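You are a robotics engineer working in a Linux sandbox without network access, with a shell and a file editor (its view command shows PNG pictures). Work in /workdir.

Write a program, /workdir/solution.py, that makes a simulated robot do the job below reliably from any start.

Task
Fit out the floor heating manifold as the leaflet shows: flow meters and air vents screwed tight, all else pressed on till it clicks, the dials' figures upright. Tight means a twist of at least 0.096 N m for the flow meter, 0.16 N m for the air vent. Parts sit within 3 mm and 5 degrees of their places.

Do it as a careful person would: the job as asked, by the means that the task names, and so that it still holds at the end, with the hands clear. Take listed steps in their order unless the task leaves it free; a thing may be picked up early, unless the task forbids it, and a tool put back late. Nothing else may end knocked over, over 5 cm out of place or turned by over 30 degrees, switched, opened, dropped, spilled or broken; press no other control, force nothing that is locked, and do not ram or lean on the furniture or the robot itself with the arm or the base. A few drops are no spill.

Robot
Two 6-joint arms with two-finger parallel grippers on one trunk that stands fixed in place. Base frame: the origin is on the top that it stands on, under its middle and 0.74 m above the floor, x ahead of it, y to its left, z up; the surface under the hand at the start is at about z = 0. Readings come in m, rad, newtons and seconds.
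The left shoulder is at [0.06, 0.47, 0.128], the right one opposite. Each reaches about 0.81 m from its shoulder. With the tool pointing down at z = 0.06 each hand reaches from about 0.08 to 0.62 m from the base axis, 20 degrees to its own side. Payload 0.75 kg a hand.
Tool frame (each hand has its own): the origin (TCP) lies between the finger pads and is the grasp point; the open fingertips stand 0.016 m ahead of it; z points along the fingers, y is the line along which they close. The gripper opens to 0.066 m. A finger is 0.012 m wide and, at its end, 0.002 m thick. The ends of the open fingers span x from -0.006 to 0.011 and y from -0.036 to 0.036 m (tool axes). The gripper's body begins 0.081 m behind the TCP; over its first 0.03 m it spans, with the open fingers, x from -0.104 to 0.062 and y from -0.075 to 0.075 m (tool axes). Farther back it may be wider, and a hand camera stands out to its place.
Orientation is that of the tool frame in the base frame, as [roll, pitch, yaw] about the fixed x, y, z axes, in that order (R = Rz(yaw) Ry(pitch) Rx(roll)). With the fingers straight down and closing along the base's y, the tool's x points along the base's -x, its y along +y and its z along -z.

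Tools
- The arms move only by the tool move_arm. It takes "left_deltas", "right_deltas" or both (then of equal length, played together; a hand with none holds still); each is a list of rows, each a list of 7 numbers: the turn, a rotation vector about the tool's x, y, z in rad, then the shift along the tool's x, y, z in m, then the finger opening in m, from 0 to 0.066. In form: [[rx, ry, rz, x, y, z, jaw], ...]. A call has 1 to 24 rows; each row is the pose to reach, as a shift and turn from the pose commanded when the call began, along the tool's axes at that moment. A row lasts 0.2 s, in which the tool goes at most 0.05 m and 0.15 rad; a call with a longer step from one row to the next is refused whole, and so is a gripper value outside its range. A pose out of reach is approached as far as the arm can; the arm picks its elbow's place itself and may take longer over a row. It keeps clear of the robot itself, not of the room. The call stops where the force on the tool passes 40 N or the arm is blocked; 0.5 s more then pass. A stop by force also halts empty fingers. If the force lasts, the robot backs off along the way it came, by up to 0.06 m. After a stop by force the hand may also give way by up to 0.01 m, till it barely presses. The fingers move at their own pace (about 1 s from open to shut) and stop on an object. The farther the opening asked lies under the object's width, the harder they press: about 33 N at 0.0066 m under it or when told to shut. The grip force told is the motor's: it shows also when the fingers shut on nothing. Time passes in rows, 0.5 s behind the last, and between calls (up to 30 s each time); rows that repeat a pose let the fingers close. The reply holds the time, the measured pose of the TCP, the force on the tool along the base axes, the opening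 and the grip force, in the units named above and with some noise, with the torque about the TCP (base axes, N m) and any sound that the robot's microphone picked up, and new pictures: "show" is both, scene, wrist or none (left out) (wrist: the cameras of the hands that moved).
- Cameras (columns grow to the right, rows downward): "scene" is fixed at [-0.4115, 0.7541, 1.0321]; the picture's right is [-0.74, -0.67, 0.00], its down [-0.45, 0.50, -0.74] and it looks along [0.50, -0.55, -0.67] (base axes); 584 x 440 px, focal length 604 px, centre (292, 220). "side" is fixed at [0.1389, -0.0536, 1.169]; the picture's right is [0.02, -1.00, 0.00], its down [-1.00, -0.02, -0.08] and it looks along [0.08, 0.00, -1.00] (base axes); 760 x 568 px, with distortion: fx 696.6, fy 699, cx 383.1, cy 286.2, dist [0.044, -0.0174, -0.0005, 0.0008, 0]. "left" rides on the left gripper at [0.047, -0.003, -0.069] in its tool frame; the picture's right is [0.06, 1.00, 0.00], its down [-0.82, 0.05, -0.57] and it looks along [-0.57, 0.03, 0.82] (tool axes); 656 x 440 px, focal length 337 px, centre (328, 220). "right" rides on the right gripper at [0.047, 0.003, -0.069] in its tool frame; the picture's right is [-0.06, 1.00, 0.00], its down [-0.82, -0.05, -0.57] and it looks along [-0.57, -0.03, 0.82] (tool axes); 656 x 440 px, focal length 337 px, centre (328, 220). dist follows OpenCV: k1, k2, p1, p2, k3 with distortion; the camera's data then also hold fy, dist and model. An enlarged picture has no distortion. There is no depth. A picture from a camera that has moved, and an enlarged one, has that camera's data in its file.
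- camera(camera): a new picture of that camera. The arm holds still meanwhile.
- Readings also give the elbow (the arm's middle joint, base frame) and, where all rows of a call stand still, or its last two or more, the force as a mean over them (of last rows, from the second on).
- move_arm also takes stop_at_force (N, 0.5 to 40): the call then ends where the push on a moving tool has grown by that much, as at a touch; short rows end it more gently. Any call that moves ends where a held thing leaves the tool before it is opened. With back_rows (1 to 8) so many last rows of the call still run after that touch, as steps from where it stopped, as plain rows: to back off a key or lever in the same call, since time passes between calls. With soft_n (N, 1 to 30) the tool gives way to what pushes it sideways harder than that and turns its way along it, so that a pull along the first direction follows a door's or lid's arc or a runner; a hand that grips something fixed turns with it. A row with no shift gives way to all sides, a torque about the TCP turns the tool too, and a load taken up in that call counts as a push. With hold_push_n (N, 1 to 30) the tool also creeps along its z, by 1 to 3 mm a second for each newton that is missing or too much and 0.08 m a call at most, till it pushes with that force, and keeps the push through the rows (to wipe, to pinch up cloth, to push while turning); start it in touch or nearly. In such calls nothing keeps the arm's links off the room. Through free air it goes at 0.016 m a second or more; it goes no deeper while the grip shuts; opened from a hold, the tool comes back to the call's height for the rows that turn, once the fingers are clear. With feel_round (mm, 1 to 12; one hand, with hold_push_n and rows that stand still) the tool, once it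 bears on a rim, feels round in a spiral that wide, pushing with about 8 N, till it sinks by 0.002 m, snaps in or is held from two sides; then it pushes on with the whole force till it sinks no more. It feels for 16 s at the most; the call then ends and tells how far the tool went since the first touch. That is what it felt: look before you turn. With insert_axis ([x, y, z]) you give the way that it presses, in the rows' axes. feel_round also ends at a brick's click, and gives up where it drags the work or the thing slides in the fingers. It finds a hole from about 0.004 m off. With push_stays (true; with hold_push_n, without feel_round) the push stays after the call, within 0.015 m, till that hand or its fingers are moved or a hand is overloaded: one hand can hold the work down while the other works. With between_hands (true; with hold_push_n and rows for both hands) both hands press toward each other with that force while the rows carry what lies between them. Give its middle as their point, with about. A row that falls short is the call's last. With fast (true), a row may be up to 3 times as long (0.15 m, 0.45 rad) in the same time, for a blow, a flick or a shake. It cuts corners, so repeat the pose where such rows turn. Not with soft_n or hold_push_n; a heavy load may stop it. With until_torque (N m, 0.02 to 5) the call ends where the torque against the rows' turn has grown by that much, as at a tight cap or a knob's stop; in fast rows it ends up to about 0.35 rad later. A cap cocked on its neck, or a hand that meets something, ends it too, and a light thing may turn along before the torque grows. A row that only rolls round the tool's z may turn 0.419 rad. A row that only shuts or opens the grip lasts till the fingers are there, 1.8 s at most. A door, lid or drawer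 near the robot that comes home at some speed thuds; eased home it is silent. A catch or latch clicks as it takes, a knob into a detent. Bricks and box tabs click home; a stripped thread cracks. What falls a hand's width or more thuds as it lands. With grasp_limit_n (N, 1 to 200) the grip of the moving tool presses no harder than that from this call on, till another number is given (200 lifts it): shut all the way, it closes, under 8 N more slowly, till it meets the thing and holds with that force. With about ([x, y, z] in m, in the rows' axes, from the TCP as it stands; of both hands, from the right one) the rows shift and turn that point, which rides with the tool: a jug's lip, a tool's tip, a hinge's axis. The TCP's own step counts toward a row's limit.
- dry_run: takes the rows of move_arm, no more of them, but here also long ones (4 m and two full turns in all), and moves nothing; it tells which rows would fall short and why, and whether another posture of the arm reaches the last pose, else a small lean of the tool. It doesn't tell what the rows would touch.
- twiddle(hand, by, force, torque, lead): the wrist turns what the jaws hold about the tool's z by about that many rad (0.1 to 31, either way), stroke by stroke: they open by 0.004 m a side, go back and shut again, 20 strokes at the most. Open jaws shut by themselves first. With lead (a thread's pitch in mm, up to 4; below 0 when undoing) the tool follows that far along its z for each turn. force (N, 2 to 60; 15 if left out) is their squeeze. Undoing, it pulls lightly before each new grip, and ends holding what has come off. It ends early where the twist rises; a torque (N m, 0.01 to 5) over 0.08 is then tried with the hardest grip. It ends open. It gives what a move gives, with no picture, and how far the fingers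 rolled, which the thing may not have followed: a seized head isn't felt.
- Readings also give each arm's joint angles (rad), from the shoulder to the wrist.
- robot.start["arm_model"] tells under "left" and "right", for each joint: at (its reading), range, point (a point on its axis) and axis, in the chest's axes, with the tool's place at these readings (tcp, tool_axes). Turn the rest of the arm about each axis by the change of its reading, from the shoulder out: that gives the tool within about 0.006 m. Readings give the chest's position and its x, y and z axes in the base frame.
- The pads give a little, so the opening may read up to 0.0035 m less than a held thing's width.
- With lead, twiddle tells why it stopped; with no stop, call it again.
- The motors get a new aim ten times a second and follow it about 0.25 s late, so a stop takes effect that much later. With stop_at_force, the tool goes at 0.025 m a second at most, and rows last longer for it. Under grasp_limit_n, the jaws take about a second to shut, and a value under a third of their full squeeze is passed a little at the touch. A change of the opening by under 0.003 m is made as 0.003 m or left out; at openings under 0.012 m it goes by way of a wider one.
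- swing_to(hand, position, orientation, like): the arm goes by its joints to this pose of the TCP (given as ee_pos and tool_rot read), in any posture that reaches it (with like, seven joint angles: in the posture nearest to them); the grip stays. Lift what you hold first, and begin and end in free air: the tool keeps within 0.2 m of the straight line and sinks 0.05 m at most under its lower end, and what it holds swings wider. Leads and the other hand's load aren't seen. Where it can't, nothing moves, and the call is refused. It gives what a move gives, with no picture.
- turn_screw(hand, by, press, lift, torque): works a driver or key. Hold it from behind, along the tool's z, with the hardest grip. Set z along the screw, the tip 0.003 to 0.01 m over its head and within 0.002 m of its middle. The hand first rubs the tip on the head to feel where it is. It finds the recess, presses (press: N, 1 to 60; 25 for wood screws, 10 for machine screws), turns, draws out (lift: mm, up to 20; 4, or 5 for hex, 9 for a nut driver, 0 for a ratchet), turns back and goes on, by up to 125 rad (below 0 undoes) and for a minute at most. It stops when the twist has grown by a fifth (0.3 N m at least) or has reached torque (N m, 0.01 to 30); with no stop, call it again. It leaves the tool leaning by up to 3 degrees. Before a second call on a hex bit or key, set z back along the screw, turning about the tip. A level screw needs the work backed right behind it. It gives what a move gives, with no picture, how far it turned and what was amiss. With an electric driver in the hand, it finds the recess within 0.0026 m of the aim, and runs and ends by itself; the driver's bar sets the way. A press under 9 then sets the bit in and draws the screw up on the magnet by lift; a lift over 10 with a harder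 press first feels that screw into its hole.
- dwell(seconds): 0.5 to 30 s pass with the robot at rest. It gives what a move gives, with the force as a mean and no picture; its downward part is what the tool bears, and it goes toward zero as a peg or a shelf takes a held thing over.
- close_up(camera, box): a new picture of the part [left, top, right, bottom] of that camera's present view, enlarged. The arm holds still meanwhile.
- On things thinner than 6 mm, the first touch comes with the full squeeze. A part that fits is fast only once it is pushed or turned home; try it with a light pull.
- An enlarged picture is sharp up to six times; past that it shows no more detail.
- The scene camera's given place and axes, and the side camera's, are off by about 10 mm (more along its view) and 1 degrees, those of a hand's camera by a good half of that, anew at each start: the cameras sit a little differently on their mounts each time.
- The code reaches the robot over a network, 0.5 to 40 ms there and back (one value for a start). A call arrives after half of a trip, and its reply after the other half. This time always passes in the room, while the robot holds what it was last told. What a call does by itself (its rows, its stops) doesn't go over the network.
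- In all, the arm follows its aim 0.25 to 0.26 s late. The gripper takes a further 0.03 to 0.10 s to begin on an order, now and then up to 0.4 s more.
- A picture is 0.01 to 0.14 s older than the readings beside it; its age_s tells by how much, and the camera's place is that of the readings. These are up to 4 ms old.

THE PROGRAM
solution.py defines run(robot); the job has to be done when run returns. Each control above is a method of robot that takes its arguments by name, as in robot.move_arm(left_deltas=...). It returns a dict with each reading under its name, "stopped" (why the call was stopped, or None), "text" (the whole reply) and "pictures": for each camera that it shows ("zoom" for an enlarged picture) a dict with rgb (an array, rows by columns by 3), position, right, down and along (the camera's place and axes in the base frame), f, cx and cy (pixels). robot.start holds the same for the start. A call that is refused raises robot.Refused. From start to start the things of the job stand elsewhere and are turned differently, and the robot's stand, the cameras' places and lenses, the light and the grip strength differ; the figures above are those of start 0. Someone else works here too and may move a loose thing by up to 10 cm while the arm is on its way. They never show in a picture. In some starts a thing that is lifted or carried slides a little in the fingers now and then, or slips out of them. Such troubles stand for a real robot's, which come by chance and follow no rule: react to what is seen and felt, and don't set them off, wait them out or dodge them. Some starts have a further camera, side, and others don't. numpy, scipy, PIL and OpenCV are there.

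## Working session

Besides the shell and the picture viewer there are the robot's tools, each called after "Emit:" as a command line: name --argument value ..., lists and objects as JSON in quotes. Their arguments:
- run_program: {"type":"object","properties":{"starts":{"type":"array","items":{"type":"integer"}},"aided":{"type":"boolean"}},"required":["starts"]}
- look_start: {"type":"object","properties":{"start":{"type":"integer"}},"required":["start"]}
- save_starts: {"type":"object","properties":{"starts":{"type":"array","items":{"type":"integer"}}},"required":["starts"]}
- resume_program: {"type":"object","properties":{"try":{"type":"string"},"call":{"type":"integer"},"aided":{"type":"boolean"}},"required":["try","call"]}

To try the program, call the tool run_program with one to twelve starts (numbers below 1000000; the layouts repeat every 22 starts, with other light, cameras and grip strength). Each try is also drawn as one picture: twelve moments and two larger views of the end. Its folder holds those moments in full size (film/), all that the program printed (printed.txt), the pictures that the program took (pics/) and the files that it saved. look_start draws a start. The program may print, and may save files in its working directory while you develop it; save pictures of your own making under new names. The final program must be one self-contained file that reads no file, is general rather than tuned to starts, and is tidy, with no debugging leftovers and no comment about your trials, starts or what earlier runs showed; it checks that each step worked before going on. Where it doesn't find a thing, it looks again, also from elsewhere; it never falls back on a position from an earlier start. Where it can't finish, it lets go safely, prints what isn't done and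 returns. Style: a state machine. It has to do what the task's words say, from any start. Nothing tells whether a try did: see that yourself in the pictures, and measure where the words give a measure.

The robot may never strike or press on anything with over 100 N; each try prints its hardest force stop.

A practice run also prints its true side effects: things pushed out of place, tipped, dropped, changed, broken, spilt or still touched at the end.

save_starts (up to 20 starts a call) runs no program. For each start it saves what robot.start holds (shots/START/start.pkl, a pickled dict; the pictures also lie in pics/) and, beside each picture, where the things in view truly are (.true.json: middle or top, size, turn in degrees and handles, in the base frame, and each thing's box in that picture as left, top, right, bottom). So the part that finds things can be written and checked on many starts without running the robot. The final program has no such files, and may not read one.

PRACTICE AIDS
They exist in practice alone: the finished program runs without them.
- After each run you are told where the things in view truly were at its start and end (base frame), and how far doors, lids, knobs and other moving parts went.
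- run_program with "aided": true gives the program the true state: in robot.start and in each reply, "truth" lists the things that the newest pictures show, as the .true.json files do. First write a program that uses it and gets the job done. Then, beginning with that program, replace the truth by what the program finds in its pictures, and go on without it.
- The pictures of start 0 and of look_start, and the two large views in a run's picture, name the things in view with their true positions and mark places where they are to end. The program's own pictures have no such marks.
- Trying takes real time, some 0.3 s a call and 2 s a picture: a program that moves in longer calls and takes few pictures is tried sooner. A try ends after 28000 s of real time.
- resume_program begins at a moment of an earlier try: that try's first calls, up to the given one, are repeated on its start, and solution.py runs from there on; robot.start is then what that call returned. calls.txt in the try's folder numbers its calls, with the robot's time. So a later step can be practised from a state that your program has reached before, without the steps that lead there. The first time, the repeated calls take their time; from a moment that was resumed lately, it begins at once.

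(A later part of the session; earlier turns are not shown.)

Emit:
run_program --starts '[1012,1013,1014,1015,1016,1017,1018,1019,1020,1021,1022,1023]'

```text
start 1012: the program ran to its end; ended at 1487 s after 1111 calls; force stops 0; side effects: none; picture: runs/042_start1012/film.png
truly, at the start (base frame, m): flow meter middle [0.203, 0.189, 0.011], turned 111.0 degrees; locking collar middle [0.432, -0.198, 0.008], turned -36.0 degrees; adapter ring middle [0.2, -0.521, 0.006], turned 142.0 degrees; valve actuator middle [0.314, -0.332, 0.026], turned -107.0 degrees; flow meter middle [0.39, 0.144, 0.011], turned 7.0 degrees; locking collar middle [0.022, -0.325, 0.008], turned 106.0 degrees; adapter ring middle [0.473, -0.265, 0.006], turned -71.0 degrees; valve actuator middle [0.088, -0.099, 0.026], turned -144.0 degrees; flow meter middle [0.126, 0.033, 0.011], turned 94.0 degrees; locking collar middle [0.114, -0.199, 0.008], turned -94.0 degrees; adapter ring middle [0.236, -0.414, 0.006], turned -52.0 degrees; valve actuator middle [0.514, -0.378, 0.026], turned -165.0 degrees; flow meter middle [0.397, 0.083, 0.011], turned -25.0 degrees; locking collar middle [0.301, -0.264, 0.008], turned 27.0 degrees; adapter ring middle [0.159, -0.309, 0.006], turned -172.0 degrees; valve actuator middle [0.345, -0.5, 0.026], turned -139.0 degrees
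truly, at the end (base frame, m): flow meter middle [0.315, 0.055, 0.134], turned 38.0 degrees; locking collar middle [0.315, 0.005, 0.121], turned -6.0 degrees; adapter ring middle [0.2, -0.521, 0.006], turned 142.0 degrees; valve actuator middle [0.241, -0.306, 0.026], turned -108.0 degrees; flow meter middle [0.315, 0.005, 0.134], turned 18.0 degrees; locking collar middle [0.315, 0.055, 0.121], turned 85.0 degrees; adapter ring middle [0.473, -0.265, 0.006], turned -71.0 degrees; valve actuator middle [0.088, -0.099, 0.026], turned -144.0 degrees; flow meter middle [0.315, -0.045, 0.134], turned 55.0 degrees; locking collar middle [0.315, -0.045, 0.121], turned -113.0 degrees; adapter ring middle [0.236, -0.414, 0.006], turned -52.0 degrees; valve actuator middle [0.514, -0.378, 0.026], turned -165.0 degrees; flow meter middle [0.315, -0.095, 0.134], turned 78.0 degrees; locking collar middle [0.315, -0.095, 0.121], turned 28.0 degrees; adapter ring middle [0.159, -0.309, 0.006], turned -172.0 degrees; valve actuator middle [0.345, -0.5, 0.026], turned -139.0 degrees
Could not screw the part tight: the part is not in the grip.
Could not screw the part tight: the part is not in the grip.
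Not done: air vent on the flow bar, adapter ring 1, adapter ring 2, adapter ring 3, adapter ring 4, valve actuator 1, valve actuator 2, valve actuator 3, valve actuator 4, red dial on the flow bar, blue dial on the return bar

start 1013: the program ran to its end; ended at 1518 s after 1139 calls; force stops 0; side effects: none; picture: runs/042_start1013/film.png
truly, at the start (base frame, m): flow meter middle [0.208, 0.054, 0.011], turned 27.0 degrees; locking collar middle [0.294, -0.419, 0.008], turned -175.0 degrees; adapter ring middle [0.183, -0.308, 0.006], turned -134.0 degrees; valve actuator middle [0.242, -0.482, 0.026], turned 159.0 degrees; flow meter middle [0.268, 0.148, 0.011], turned 107.0 degrees; locking collar middle [0.395, -0.342, 0.008], turned 36.0 degrees; adapter ring middle [0.269, -0.353, 0.006], turned -12.0 degrees; valve actuator middle [0.616, -0.455, 0.026], turned -79.0 degrees; flow meter middle [0.189, 0.303, 0.011], turned 53.0 degrees; locking collar middle [0.529, -0.031, 0.008], turned 175.0 degrees; adapter ring middle [0.518, -0.259, 0.006], turned -95.0 degrees; valve actuator middle [0.504, -0.352, 0.026], turned 89.0 degrees; flow meter middle [0.297, 0.315, 0.011], turned 122.0 degrees; locking collar middle [0.357, -0.461, 0.008], turned -79.0 degrees; adapter ring middle [0.53, -0.153, 0.006], turned 29.0 degrees; valve actuator middle [0.501, -0.471, 0.026], turned 105.0 degrees
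truly, at the end (base frame, m): flow meter middle [0.415, -0.045, 0.134], turned -43.0 degrees; locking collar middle [0.415, -0.095, 0.121], turned -135.0 degrees; adapter ring middle [0.315, 0.005, 0.104], turned 146.0 degrees; valve actuator middle [0.315, -0.145, 0.128], turned -131.0 degrees; flow meter middle [0.415, -0.145, 0.134], turned 165.0 degrees; locking collar middle [0.415, -0.045, 0.121], turned 136.0 degrees; adapter ring middle [0.315, -0.045, 0.104], turned 18.0 degrees; valve actuator middle [0.315, -0.095, 0.128], turned -19.0 degrees; flow meter middle [0.415, 0.005, 0.134], turned 75.0 degrees; locking collar middle [0.415, 0.005, 0.121], turned 84.0 degrees; adapter ring middle [0.315, -0.095, 0.104], turned -65.0 degrees; valve actuator middle [0.315, -0.045, 0.128], turned 139.0 degrees; flow meter middle [0.415, -0.095, 0.134], turned 69.0 degrees; locking collar middle [0.415, -0.145, 0.121], turned -28.0 degrees; adapter ring middle [0.315, -0.145, 0.104], turned 39.0 degrees; valve actuator middle [0.315, 0.005, 0.128], turned -95.0 degrees
The manifold is fitted out.

start 1014: the program ran to its end; ended at 1508 s after 1179 calls; force stops 0; side effects: none; picture: runs/042_start1014/film.png
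truly, at the start (base frame, m): flow meter middle [0.232, -0.095, 0.011], turned -168.0 degrees; locking collar middle [0.661, -0.338, 0.008], turned -58.0 degrees; adapter ring middle [0.433, -0.395, 0.006], turned -165.0 degrees; valve actuator middle [0.342, -0.375, 0.026], turned -8.0 degrees; flow meter middle [0.315, 0.272, 0.011], turned 7.0 degrees; locking collar middle [0.492, -0.35, 0.008], turned 171.0 degrees; adapter ring middle [0.257, -0.539, 0.006], turned 29.0 degrees; valve actuator middle [0.177, -0.195, 0.026], turned -150.0 degrees; flow meter middle [0.539, 0.158, 0.011], turned 64.0 degrees; locking collar middle [0.415, -0.468, 0.008], turned 91.0 degrees; adapter ring middle [0.194, -0.336, 0.006], turned -41.0 degrees; valve actuator middle [0.638, -0.408, 0.026], turned 178.0 degrees; flow meter middle [0.51, -0.134, 0.011], turned 76.0 degrees; locking collar middle [0.435, -0.582, 0.008], turned 14.0 degrees; adapter ring middle [0.514, -0.242, 0.006], turned 161.0 degrees; valve actuator middle [0.56, -0.466, 0.026], turned 53.0 degrees
truly, at the end (base frame, m): flow meter middle [0.415, -0.095, 0.134], turned 146.0 degrees; locking collar middle [0.415, -0.045, 0.121], turned 1.0 degrees; adapter ring middle [0.315, -0.095, 0.104], turned -124.0 degrees; valve actuator middle [0.315, -0.095, 0.128], turned 42.0 degrees; flow meter middle [0.415, -0.195, 0.134], turned 115.0 degrees; locking collar middle [0.415, -0.195, 0.121], turned -148.0 degrees; adapter ring middle [0.315, -0.195, 0.104], turned 89.0 degrees; valve actuator middle [0.315, -0.045, 0.128], turned -159.0 degrees; flow meter middle [0.415, -0.145, 0.134], turned 161.0 degrees; locking collar middle [0.415, -0.095, 0.121], turned 31.0 degrees; valve actuator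 middle [0.315, -0.195, 0.128], turned -132.0 degrees; flow meter middle [0.415, -0.045, 0.134], turned -107.0 degrees; locking collar middle [0.415, -0.145, 0.121], turned 84.0 degrees; adapter ring middle [0.315, -0.145, 0.104], turned -178.0 degrees; valve actuator middle [0.315, -0.145, 0.128], turned 123.0 degrees; air vent middle [0.315, -0.255, 0.119], turned 131.0 degrees
The manifold is fitted out.

start 1015: the program ran to its end; ended at 1678 s after 1266 calls; force stops 0; side effects: none; picture: runs/042_start1015/film.png
truly, at the start (base frame, m): flow meter middle [0.44, 0.086, 0.011], turned -13.0 degrees; locking collar middle [0.302, -0.321, 0.008], turned -170.0 degrees; adapter ring middle [0.462, -0.11, 0.006], turned 163.0 degrees; valve actuator middle [0.117, -0.164, 0.026], turned -53.0 degrees; flow meter middle [0.53, 0.269, 0.011], turned -70.0 degrees; locking collar middle [0.259, -0.423, 0.008], turned -54.0 degrees; adapter ring middle [0.1, -0.285, 0.006], turned 122.0 degrees; valve actuator middle [0.321, -0.241, 0.026], turned -123.0 degrees; flow meter middle [0.183, 0.09, 0.011], turned 145.0 degrees; locking collar middle [0.393, -0.286, 0.008], turned 81.0 degrees; adapter ring middle [0.232, -0.255, 0.006], turned 175.0 degrees; valve actuator middle [0.472, -0.318, 0.026], turned -67.0 degrees; flow meter middle [0.506, 0.155, 0.011], turned 97.0 degrees; locking collar middle [0.461, -0.178, 0.008], turned 91.0 degrees; adapter ring middle [0.521, -0.238, 0.006], turned -70.0 degrees; valve actuator middle [0.477, -0.455, 0.026], turned 76.0 degrees
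truly, at the end (base frame, m): flow meter middle [0.365, 0.105, 0.134], turned 45.0 degrees; locking collar middle [0.365, 0.005, 0.121], turned -81.0 degrees; adapter ring middle [0.265, 0.105, 0.104], turned 132.0 degrees; valve actuator middle [0.265, 0.005, 0.128], turned -63.0 degrees; flow meter middle [0.365, 0.055, 0.134], turned -20.0 degrees; locking collar middle [0.365, -0.045, 0.121], turned -144.0 degrees; adapter ring middle [0.265, 0.005, 0.104], turned 113.0 degrees; valve actuator middle [0.265, -0.045, 0.128], turned -103.0 degrees; flow meter middle [0.365, 0.005, 0.134], turned -49.0 degrees; locking collar middle [0.365, 0.105, 0.121], turned 159.0 degrees; adapter ring middle [0.265, -0.045, 0.104], turned -175.0 degrees; valve actuator middle [0.265, 0.105, 0.128], turned 133.0 degrees; flow meter middle [0.365, -0.045, 0.134], turned -25.0 degrees; locking collar middle [0.365, 0.055, 0.121], turned 21.0 degrees; adapter ring middle [0.265, 0.055, 0.104], turned -31.0 degrees; valve actuator middle [0.265, 0.055, 0.128], turned 146.0 degrees
The manifold is fitted out.

start 1016: the program ran to its end; ended at 1677 s after 1309 calls; force stops 0; side effects: none; picture: runs/042_start1016/film.png
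truly, at the start (base frame, m): flow meter middle [0.008, 0.325, 0.011], turned -150.0 degrees; locking collar middle [0.207, -0.458, 0.008], turned 112.0 degrees; adapter ring middle [0.162, -0.191, 0.006], turned -75.0 degrees; valve actuator middle [0.35, -0.322, 0.026], turned -63.0 degrees; flow meter middle [0.191, 0.018, 0.011], turned 177.0 degrees; locking collar middle [0.46, 0.03, 0.008], turned 19.0 degrees; adapter ring middle [0.12, 0.041, 0.006], turned 177.0 degrees; valve actuator middle [0.333, -0.443, 0.026], turned 174.0 degrees; flow meter middle [0.384, 0.238, 0.011], turned -90.0 degrees; locking collar middle [0.41, -0.235, 0.008], turned -85.0 degrees; adapter ring middle [0.494, -0.192, 0.006], turned 160.0 degrees; valve actuator middle [0.652, -0.28, 0.026], turned -14.0 degrees; flow meter middle [0.451, 0.142, 0.011], turned 29.0 degrees; locking collar middle [0.468, -0.086, 0.008], turned 84.0 degrees; adapter ring middle [0.029, -0.169, 0.006], turned 37.0 degrees; valve actuator middle [0.609, -0.374, 0.026], turned 18.0 degrees
truly, at the end (base frame, m): flow meter middle [0.365, 0.005, 0.134], turned 160.0 degrees; locking collar middle [0.365, -0.045, 0.121], turned 2.0 degrees; adapter ring middle [0.265, 0.005, 0.104], turned -84.0 degrees; valve actuator middle [0.265, -0.045, 0.128], turned -23.0 degrees; flow meter middle [0.365, 0.105, 0.134], turned -96.0 degrees; locking collar middle [0.365, 0.055, 0.121], turned 49.0 degrees; adapter ring middle [0.265, 0.055, 0.104], turned -172.0 degrees; valve actuator middle [0.265, 0.005, 0.128], turned -127.0 degrees; flow meter middle [0.365, -0.045, 0.134], turned -179.0 degrees; locking collar middle [0.365, 0.105, 0.121], turned -9.0 degrees; adapter ring middle [0.265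, 0.105, 0.104], turned -128.0 degrees; valve actuator middle [0.265, 0.105, 0.128], turned 56.0 degrees; flow meter middle [0.365, 0.055, 0.134], turned -77.0 degrees; locking collar middle [0.365, 0.005, 0.121], turned 65.0 degrees; adapter ring middle [0.265, -0.045, 0.104], turned 26.0 degrees; valve actuator middle [0.265, 0.055, 0.128], turned 89.0 degrees
The manifold is fitted out.

start 1017: the program ran to its end; ended at 1950 s after 1519 calls; force stops 0; side effects: none; picture: runs/042_start1017/film.png
truly, at the start (base frame, m): flow meter middle [0.32, 0.3, 0.011], turned 50.0 degrees; locking collar middle [0.273, -0.366, 0.008], turned -102.0 degrees; adapter ring middle [0.202, -0.345, 0.006], turned -108.0 degrees; valve actuator middle [0.313, -0.463, 0.026], turned -121.0 degrees; flow meter middle [0.253, -0.157, 0.019], turned 86.0 degrees; locking collar middle [0.202, -0.519, 0.008], turned 121.0 degrees; adapter ring middle [0.416, -0.41, 0.006], turned -100.0 degrees; valve actuator middle [0.477, -0.523, 0.026], turned 121.0 degrees; flow meter middle [0.582, 0.258, 0.011], turned 30.0 degrees; locking collar middle [0.2, -0.138, 0.008], turned -170.0 degrees; adapter ring middle [0.396, -0.476, 0.006], turned -164.0 degrees; valve actuator middle [0.614, -0.403, 0.026], turned 138.0 degrees; flow meter middle [0.222, -0.067, 0.011], turned -138.0 degrees; locking collar middle [0.5, -0.089, 0.008], turned 142.0 degrees; adapter ring middle [0.366, -0.561, 0.006], turned 52.0 degrees; valve actuator middle [0.514, -0.207, 0.026], turned -102.0 degrees
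truly, at the end (base frame, m): flow meter middle [0.415, -0.145, 0.134], turned -65.0 degrees; locking collar middle [0.415, -0.095, 0.121], turned 137.0 degrees; adapter ring middle [0.315, -0.045, 0.104], turned -105.0 degrees; valve actuator middle [0.315, -0.045, 0.128], turned -61.0 degrees; flow meter middle [0.415, -0.095, 0.134], turned 155.0 degrees; locking collar middle [0.415, -0.195, 0.121], turned -178.0 degrees; adapter ring middle [0.315, -0.195, 0.104], turned -58.0 degrees; valve actuator middle [0.315, -0.095, 0.128], turned -170.0 degrees; flow meter middle [0.415, -0.195, 0.134], turned -55.0 degrees; locking collar middle [0.415, -0.145, 0.121], turned 170.0 degrees; adapter ring middle [0.315, -0.145, 0.104], turned -115.0 degrees; valve actuator middle [0.315, -0.195, 0.128], turned 8.0 degrees; flow meter middle [0.415, -0.045, 0.134], turned 151.0 degrees; locking collar middle [0.415, -0.045, 0.121], turned 11.0 degrees; adapter ring middle [0.315, -0.095, 0.104], turned 133.0 degrees; valve actuator middle [0.315, -0.145, 0.128], turned -71.0 degrees
Could not screw the part tight: the part is not in the grip.
The manifold is fitted out.

start 1018: the program ran to its end; ended at 1684 s after 1321 calls; force stops 0; side effects: none; picture: runs/042_start1018/film.png
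truly, at the start (base frame, m): flow meter middle [0.198, 0.059, 0.011], turned -73.0 degrees; locking collar middle [0.196, -0.082, 0.008], turned -175.0 degrees; adapter ring middle [0.514, -0.287, 0.006], turned -108.0 degrees; valve actuator middle [0.315, -0.457, 0.026], turned 151.0 degrees; flow meter middle [0.28, 0.091, 0.011], turned -132.0 degrees; locking collar middle [0.239, -0.486, 0.008], turned -177.0 degrees; adapter ring middle [0.138, -0.24, 0.006], turned -70.0 degrees; valve actuator middle [0.41, -0.52, 0.026], turned 173.0 degrees; flow meter middle [0.502, -0.152, 0.011], turned 7.0 degrees; locking collar middle [0.479, -0.578, 0.008], turned 178.0 degrees; adapter ring middle [0.507, -0.35, 0.006], turned -32.0 degrees; valve actuator middle [0.189, -0.567, 0.026], turned 81.0 degrees; flow meter middle [0.527, 0.245, 0.011], turned 57.0 degrees; locking collar middle [0.592, -0.426, 0.008], turned -6.0 degrees; adapter ring middle [0.208, -0.375, 0.006], turned 25.0 degrees; valve actuator middle [0.408, -0.404, 0.026], turned 147.0 degrees
truly, at the end (base frame, m): flow meter middle [0.415, -0.145, 0.134], turned -24.0 degrees; locking collar middle [0.415, -0.095, 0.121], turned -156.0 degrees; adapter ring middle [0.315, -0.195, 0.104], turned -83.0 degrees; valve actuator middle [0.315, -0.095, 0.128], turned -139.0 degrees; flow meter middle [0.415, -0.045, 0.134], turned 42.0 degrees; locking collar middle [0.415, -0.195, 0.121], turned -97.0 degrees; adapter ring middle [0.315, -0.095, 0.104], turned -79.0 degrees; valve actuator middle [0.315, -0.145, 0.128], turned -106.0 degrees; flow meter middle [0.415, -0.195, 0.134], turned -53.0 degrees; locking collar middle [0.415, -0.045, 0.121], turned -92.0 degrees; adapter ring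 middle [0.315, -0.145, 0.104], turned 7.0 degrees; valve actuator middle [0.315, -0.045, 0.128], turned -179.0 degrees; flow meter middle [0.415, -0.095, 0.134], turned 145.0 degrees; locking collar middle [0.415, -0.145, 0.121], turned 43.0 degrees; adapter ring middle [0.315, -0.045, 0.104], turned 15.0 degrees; valve actuator middle [0.315, -0.195, 0.128], turned -152.0 degrees
The manifold is fitted out.

start 1019: the program ran to its end; ended at 1724 s after 1303 calls; force stops 0; side effects: none; picture: runs/042_start1019/film.png
truly, at the start (base frame, m): flow meter middle [0.228, -0.087, 0.011], turned -130.0 degrees; locking collar middle [0.214, -0.153, 0.008], turned -24.0 degrees; adapter ring middle [0.622, -0.378, 0.006], turned -105.0 degrees; valve actuator middle [0.532, -0.296, 0.026], turned 72.0 degrees; flow meter middle [0.541, 0.084, 0.011], turned 41.0 degrees; locking collar middle [0.473, -0.424, 0.008], turned -32.0 degrees; adapter ring middle [0.569, -0.539, 0.006], turned 166.0 degrees; valve actuator middle [0.372, -0.391, 0.026], turned -31.0 degrees; flow meter middle [0.399, 0.301, 0.011], turned 151.0 degrees; locking collar middle [0.505, -0.171, 0.008], turned -58.0 degrees; adapter ring middle [0.204, -0.465, 0.006], turned 69.0 degrees; valve actuator middle [0.294, -0.405, 0.026], turned 79.0 degrees; flow meter middle [0.235, 0.149, 0.011], turned 125.0 degrees; locking collar middle [0.223, -0.213, 0.008], turned 7.0 degrees; adapter ring middle [0.473, -0.52, 0.006], turned 178.0 degrees; valve actuator middle [0.354, -0.559, 0.026], turned -58.0 degrees
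truly, at the end (base frame, m): flow meter middle [0.415, -0.045, 0.134], turned 165.0 degrees; locking collar middle [0.415, -0.145, 0.121], turned -104.0 degrees; adapter ring middle [0.315, -0.145, 0.104], turned -155.0 degrees; valve actuator middle [0.315, -0.195, 0.128], turned 83.0 degrees; flow meter middle [0.415, -0.095, 0.134], turned 99.0 degrees; locking collar middle [0.415, -0.045, 0.121], turned 37.0 degrees; adapter ring middle [0.315, -0.095, 0.104], turned -135.0 degrees; valve actuator middle [0.315, -0.145, 0.128], turned 29.0 degrees; flow meter middle [0.415, -0.195, 0.134], turned 105.0 degrees; locking collar middle [0.415, -0.195, 0.121], turned -38.0 degrees; adapter ring middle [0.315, -0.195, 0.104], turned 128.0 degrees; valve actuator middle [0.315, -0.045, 0.128], turned 130.0 degrees; flow meter middle [0.415, -0.145, 0.134], turned 145.0 degrees; locking collar middle [0.415, -0.095, 0.121], turned 137.0 degrees; adapter ring middle [0.315, -0.045, 0.104], turned -112.0 degrees; valve actuator middle [0.315, -0.095, 0.128], turned 22.0 degrees
The manifold is fitted out.

start 1020: the program ran to its end; ended at 1859 s after 1337 calls; force stops 0; side effects: none; picture: runs/042_start1020/film.png
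truly, at the start (base frame, m): flow meter middle [0.238, 0.311, 0.011], turned 151.0 degrees; locking collar middle [0.114, -0.184, 0.008], turned -118.0 degrees; adapter ring middle [0.185, -0.155, 0.006], turned 154.0 degrees; valve actuator middle [0.146, -0.337, 0.026], turned -67.0 degrees; flow meter middle [0.41, 0.203, 0.011], turned 66.0 degrees; locking collar middle [0.337, -0.435, 0.008], turned 175.0 degrees; adapter ring middle [0.155, 0.047, 0.006], turned -176.0 degrees; valve actuator middle [0.439, -0.435, 0.026], turned 141.0 degrees; flow meter middle [0.256, -0.016, 0.02], turned -153.0 degrees; locking collar middle [0.549, -0.089, 0.008], turned 109.0 degrees; adapter ring middle [0.326, -0.37, 0.006], turned 19.0 degrees; valve actuator middle [0.537, -0.24, 0.026], turned -180.0 degrees; flow meter middle [0.544, 0.359, 0.011], turned 16.0 degrees; locking collar middle [0.305, -0.289, 0.008], turned 35.0 degrees; adapter ring middle [0.192, -0.233, 0.006], turned 155.0 degrees; valve actuator middle [0.452, -0.322, 0.026], turned -47.0 degrees
truly, at the end (base frame, m): flow meter middle [0.415, 0.005, 0.134], turned 125.0 degrees; locking collar middle [0.415, -0.045, 0.121], turned -79.0 degrees; adapter ring middle [0.315, -0.095, 0.104], turned 134.0 degrees; valve actuator middle [0.315, -0.045, 0.128], turned -67.0 degrees; flow meter middle [0.415, -0.095, 0.134], turned 2.0 degrees; locking collar middle [0.415, -0.095, 0.121], turned -95.0 degrees; adapter ring middle [0.315, 0.055, 0.104], turned -157.0 degrees; valve actuator middle [0.315, -0.095, 0.128], turned -160.0 degrees; flow meter middle [0.415, 0.055, 0.134], turned -40.0 degrees; locking collar middle [0.415, 0.055, 0.121], turned -100.0 degrees; adapter ring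 middle [0.315, -0.045, 0.104], turned 59.0 degrees; valve actuator middle [0.315, 0.005, 0.128], turned -130.0 degrees; flow meter middle [0.415, -0.045, 0.134], turned -166.0 degrees; locking collar middle [0.415, 0.005, 0.121], turned 166.0 degrees; adapter ring middle [0.315, 0.005, 0.104], turned 25.0 degrees; valve actuator middle [0.315, 0.055, 0.128], turned -7.0 degrees
The manifold is fitted out.

start 1021: the program ran to its end; ended at 1651 s after 1240 calls; force stops 0; side effects: none; picture: runs/042_start1021/film.png
truly, at the start (base frame, m): flow meter middle [0.221, -0.057, 0.011], turned 166.0 degrees; locking collar middle [0.507, -0.102, 0.008], turned -175.0 degrees; adapter ring middle [0.423, -0.517, 0.006], turned 33.0 degrees; valve actuator middle [0.411, -0.387, 0.026], turned -23.0 degrees; flow meter middle [0.526, 0.309, 0.011], turned 163.0 degrees; locking collar middle [0.512, -0.376, 0.008], turned 30.0 degrees; adapter ring middle [0.293, -0.507, 0.006], turned 34.0 degrees; valve actuator middle [0.654, -0.443, 0.026], turned -141.0 degrees; flow meter middle [0.231, -0.014, 0.011], turned -81.0 degrees; locking collar middle [0.53, -0.178, 0.008], turned 152.0 degrees; adapter ring middle [0.225, -0.523, 0.006], turned -107.0 degrees; valve actuator middle [0.113, -0.299, 0.026], turned 46.0 degrees; flow meter middle [0.221, 0.267, 0.011], turned 103.0 degrees; locking collar middle [0.339, -0.445, 0.008], turned -160.0 degrees; adapter ring middle [0.546, -0.238, 0.006], turned -8.0 degrees; valve actuator middle [0.508, -0.3, 0.026], turned -97.0 degrees
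truly, at the end (base frame, m): flow meter middle [0.415, -0.045, 0.134], turned -36.0 degrees; locking collar middle [0.415, -0.045, 0.121], turned 146.0 degrees; adapter ring middle [0.315, -0.095, 0.104], turned 104.0 degrees; valve actuator middle [0.315, -0.095, 0.128], turned 27.0 degrees; flow meter middle [0.415, -0.195, 0.134], turned -47.0 degrees; locking collar middle [0.415, -0.145, 0.121], turned 68.0 degrees; adapter ring middle [0.315, -0.045, 0.104], turned 104.0 degrees; valve actuator middle [0.315, -0.195, 0.128], turned -142.0 degrees; flow meter middle [0.415, -0.095, 0.134], turned 175.0 degrees; locking collar middle [0.415, -0.195, 0.121], turned 155.0 degrees; adapter ring middle [0.315, -0.145, 0.104], turned -7.0 degrees; valve actuator middle [0.315, -0.045, 0.128], turned 35.0 degrees; flow meter middle [0.415, -0.145, 0.134], turned 135.0 degrees; locking collar middle [0.415, -0.095, 0.121], turned 141.0 degrees; adapter ring middle [0.315, -0.195, 0.104], turned -9.0 degrees; valve actuator middle [0.315, -0.145, 0.128], turned -57.0 degrees
The manifold is fitted out.

start 1022: the program ran to its end; ended at 1903 s after 1460 calls; force stops 0; side effects: none; picture: runs/042_start1022/film.png
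truly, at the start (base frame, m): flow meter middle [0.166, -0.031, 0.011], turned 95.0 degrees; locking collar middle [0.24, -0.124, 0.008], turned -43.0 degrees; adapter ring middle [0.108, -0.284, 0.006], turned -54.0 degrees; valve actuator middle [0.397, -0.479, 0.026], turned -145.0 degrees; flow meter middle [0.535, -0.035, 0.011], turned 17.0 degrees; locking collar middle [0.215, -0.009, 0.008], turned -165.0 degrees; adapter ring middle [0.278, -0.639, 0.006], turned 70.0 degrees; valve actuator middle [0.365, -0.613, 0.026], turned -157.0 degrees; flow meter middle [0.351, 0.276, 0.011], turned 107.0 degrees; locking collar middle [0.514, -0.169, 0.008], turned -96.0 degrees; adapter ring middle [0.309, -0.402, 0.006], turned 113.0 degrees; valve actuator middle [0.51, -0.419, 0.026], turned 133.0 degrees; flow meter middle [0.398, 0.301, 0.011], turned 52.0 degrees; locking collar middle [0.467, -0.344, 0.008], turned -70.0 degrees; adapter ring middle [0.47, -0.56, 0.006], turned -134.0 degrees; valve actuator middle [0.678, -0.497, 0.026], turned 107.0 degrees
truly, at the end (base frame, m): flow meter middle [0.415, -0.195, 0.134], turned -54.0 degrees; locking collar middle [0.415, -0.045, 0.121], turned -2.0 degrees; adapter ring middle [0.315, -0.195, 0.104], turned -85.0 degrees; valve actuator middle [0.315, -0.045, 0.128], turned -87.0 degrees; flow meter middle [0.415, -0.045, 0.134], turned 115.0 degrees; locking collar middle [0.415, -0.145, 0.121], turned -175.0 degrees; adapter ring middle [0.315, -0.095, 0.104], turned 161.0 degrees; valve actuator middle [0.315, -0.095, 0.128], turned -83.0 degrees; flow meter middle [0.415, -0.145, 0.134], turned 75.0 degrees; locking collar middle [0.415, -0.195, 0.121], turned -86.0 degrees; adapter ring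 middle [0.315, -0.045, 0.104], turned 153.0 degrees; valve actuator middle [0.315, -0.145, 0.128], turned -168.0 degrees; flow meter middle [0.415, -0.095, 0.134], turned 81.0 degrees; locking collar middle [0.415, -0.095, 0.121], turned -100.0 degrees; adapter ring middle [0.315, -0.145, 0.104], turned -76.0 degrees; valve actuator middle [0.315, -0.195, 0.128], turned 16.0 degrees
Could not lay the part on the table for another grip: stopped in row 8 (left hand): the held thing left the tool; the commanded pose is now the measured one.
Could not take the part: the fingers met something.
Could not take the part: the fingers met something.
Could not take the part: the fingers met something.
Could not take the part: the fingers met something.
Could not take the part: the fingers met something.
Could not take the part: the fingers met something.
Could not take the part: the fingers met something.
Could not take the part: the fingers met something.
Could not take the part: the fingers met something.
Could not take the part: the fingers met something.
The manifold is fitted out.

start 1023: the program ran to its end; ended at 1745 s after 1394 calls; force stops 1, the hardest at 40 N; side effects: none; picture: runs/042_start1023/film.png
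truly, at the start (base frame, m): flow meter middle [0.275, 0.284, 0.011], turned 92.0 degrees; locking collar middle [0.141, -0.254, 0.008], turned -164.0 degrees; adapter ring middle [0.214, -0.086, 0.006], turned -120.0 degrees; valve actuator middle [0.412, -0.384, 0.026], turned -94.0 degrees; flow meter middle [0.218, 0.016, 0.011], turned -145.0 degrees; locking collar middle [0.196, -0.34, 0.008], turned 92.0 degrees; adapter ring middle [0.516, -0.321, 0.006], turned -103.0 degrees; valve actuator middle [0.486, -0.402, 0.026], turned 35.0 degrees; flow meter middle [0.212, 0.207, 0.011], turned 100.0 degrees; locking collar middle [0.525, -0.22, 0.008], turned -144.0 degrees; adapter ring middle [0.122, -0.337, 0.006], turned -110.0 degrees; valve actuator middle [0.237, -0.488, 0.026], turned -22.0 degrees; flow meter middle [0.365, 0.303, 0.011], turned -94.0 degrees; locking collar middle [0.594, -0.361, 0.008], turned 178.0 degrees; adapter ring middle [0.428, -0.48, 0.006], turned 48.0 degrees; valve actuator middle [0.187, -0.598, 0.026], turned -65.0 degrees
truly, at the end (base frame, m): flow meter middle [0.415, -0.095, 0.134], turned 174.0 degrees; locking collar middle [0.415, -0.145, 0.121], turned 176.0 degrees; adapter ring middle [0.315, -0.095, 0.104], turned 180.0 degrees; valve actuator middle [0.315, -0.045, 0.128], turned -44.0 degrees; flow meter middle [0.415, -0.045, 0.134], turned 70.0 degrees; locking collar middle [0.415, -0.095, 0.121], turned 124.0 degrees; adapter ring middle [0.315, -0.195, 0.104], turned -110.0 degrees; valve actuator middle [0.315, -0.095, 0.128], turned 85.0 degrees; flow meter middle [0.415, -0.195, 0.134], turned -55.0 degrees; locking collar middle [0.415, -0.195, 0.121], turned -145.0 degrees; adapter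 ring middle [0.315, -0.145, 0.104], turned -119.0 degrees; valve actuator middle [0.315, -0.145, 0.128], turned 48.0 degrees; flow meter middle [0.415, -0.145, 0.134], turned 49.0 degrees; locking collar middle [0.415, -0.045, 0.121], turned 180.0 degrees; adapter ring middle [0.315, -0.045, 0.104], turned 107.0 degrees; valve actuator middle [0.315, -0.195, 0.128], turned 45.0 degrees
Could not press the part till it clicks: stopped in row 3 (right hand): the force on the tool passed its limit at 40 N (the readings are from after the stop); the commanded pose is now the measured one.
The manifold is fitted out.
```

```bash
cd /workdir && ls runs | tail -15 && for s in 1012 1013 1014 1015 1016 1017 1018 1019 1020 1021 1022 1023; do ls runs/042_start$s/pics | grep png | tail -1; done; cat mont.py
```

```text
040_start1008
041_start1003
041_start1008
042_start1012
042_start1013
042_start1014
042_start1015
042_start1016
042_start1017
042_start1018
042_start1019
042_start1020
042_start1021
042_start1022
042_start1023
996_left.png
999_right.png
998_right.png
995_right.png
995_right.png
984_right.png
988_right.png
997_right.png
988_right.png
997_right.png
999_right.png
996_right.png
import sys,glob
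from PIL import Image, ImageDraw
def mont(fs,out,cols=2,scale=1.0,label=True):
    ims=[f if isinstance(f,Image.Image) else (Image.open(f) if isinstance(f,str) else Image.fromarray(f)) for f in fs]
    w=max(i.width for i in ims); h=max(i.height for i in ims)
    w=int(w*scale); h=int(h*scale)
    W=Image.new('RGB',(w*min(cols,len(ims)),h*((len(ims)+cols-1)//cols)))
    for k,i in enumerate(ims):
        i=i.convert('RGB').resize((int(i.width*scale),int(i.height*scale)),Image.LANCZOS)
        if label: ImageDraw.Draw(i).text((3,3),fs[k].split('/')[-1] if isinstance(fs[k],str) else str(k),fill=(255,255,0))
        W.paste(i,((k%cols)*w,(k//cols)*h))
    W.save(out)
if __name__=='__main__':
    mont(sys.argv[4:],sys.argv[1],int(sys.argv[2]),float(sys.argv[3]))
```

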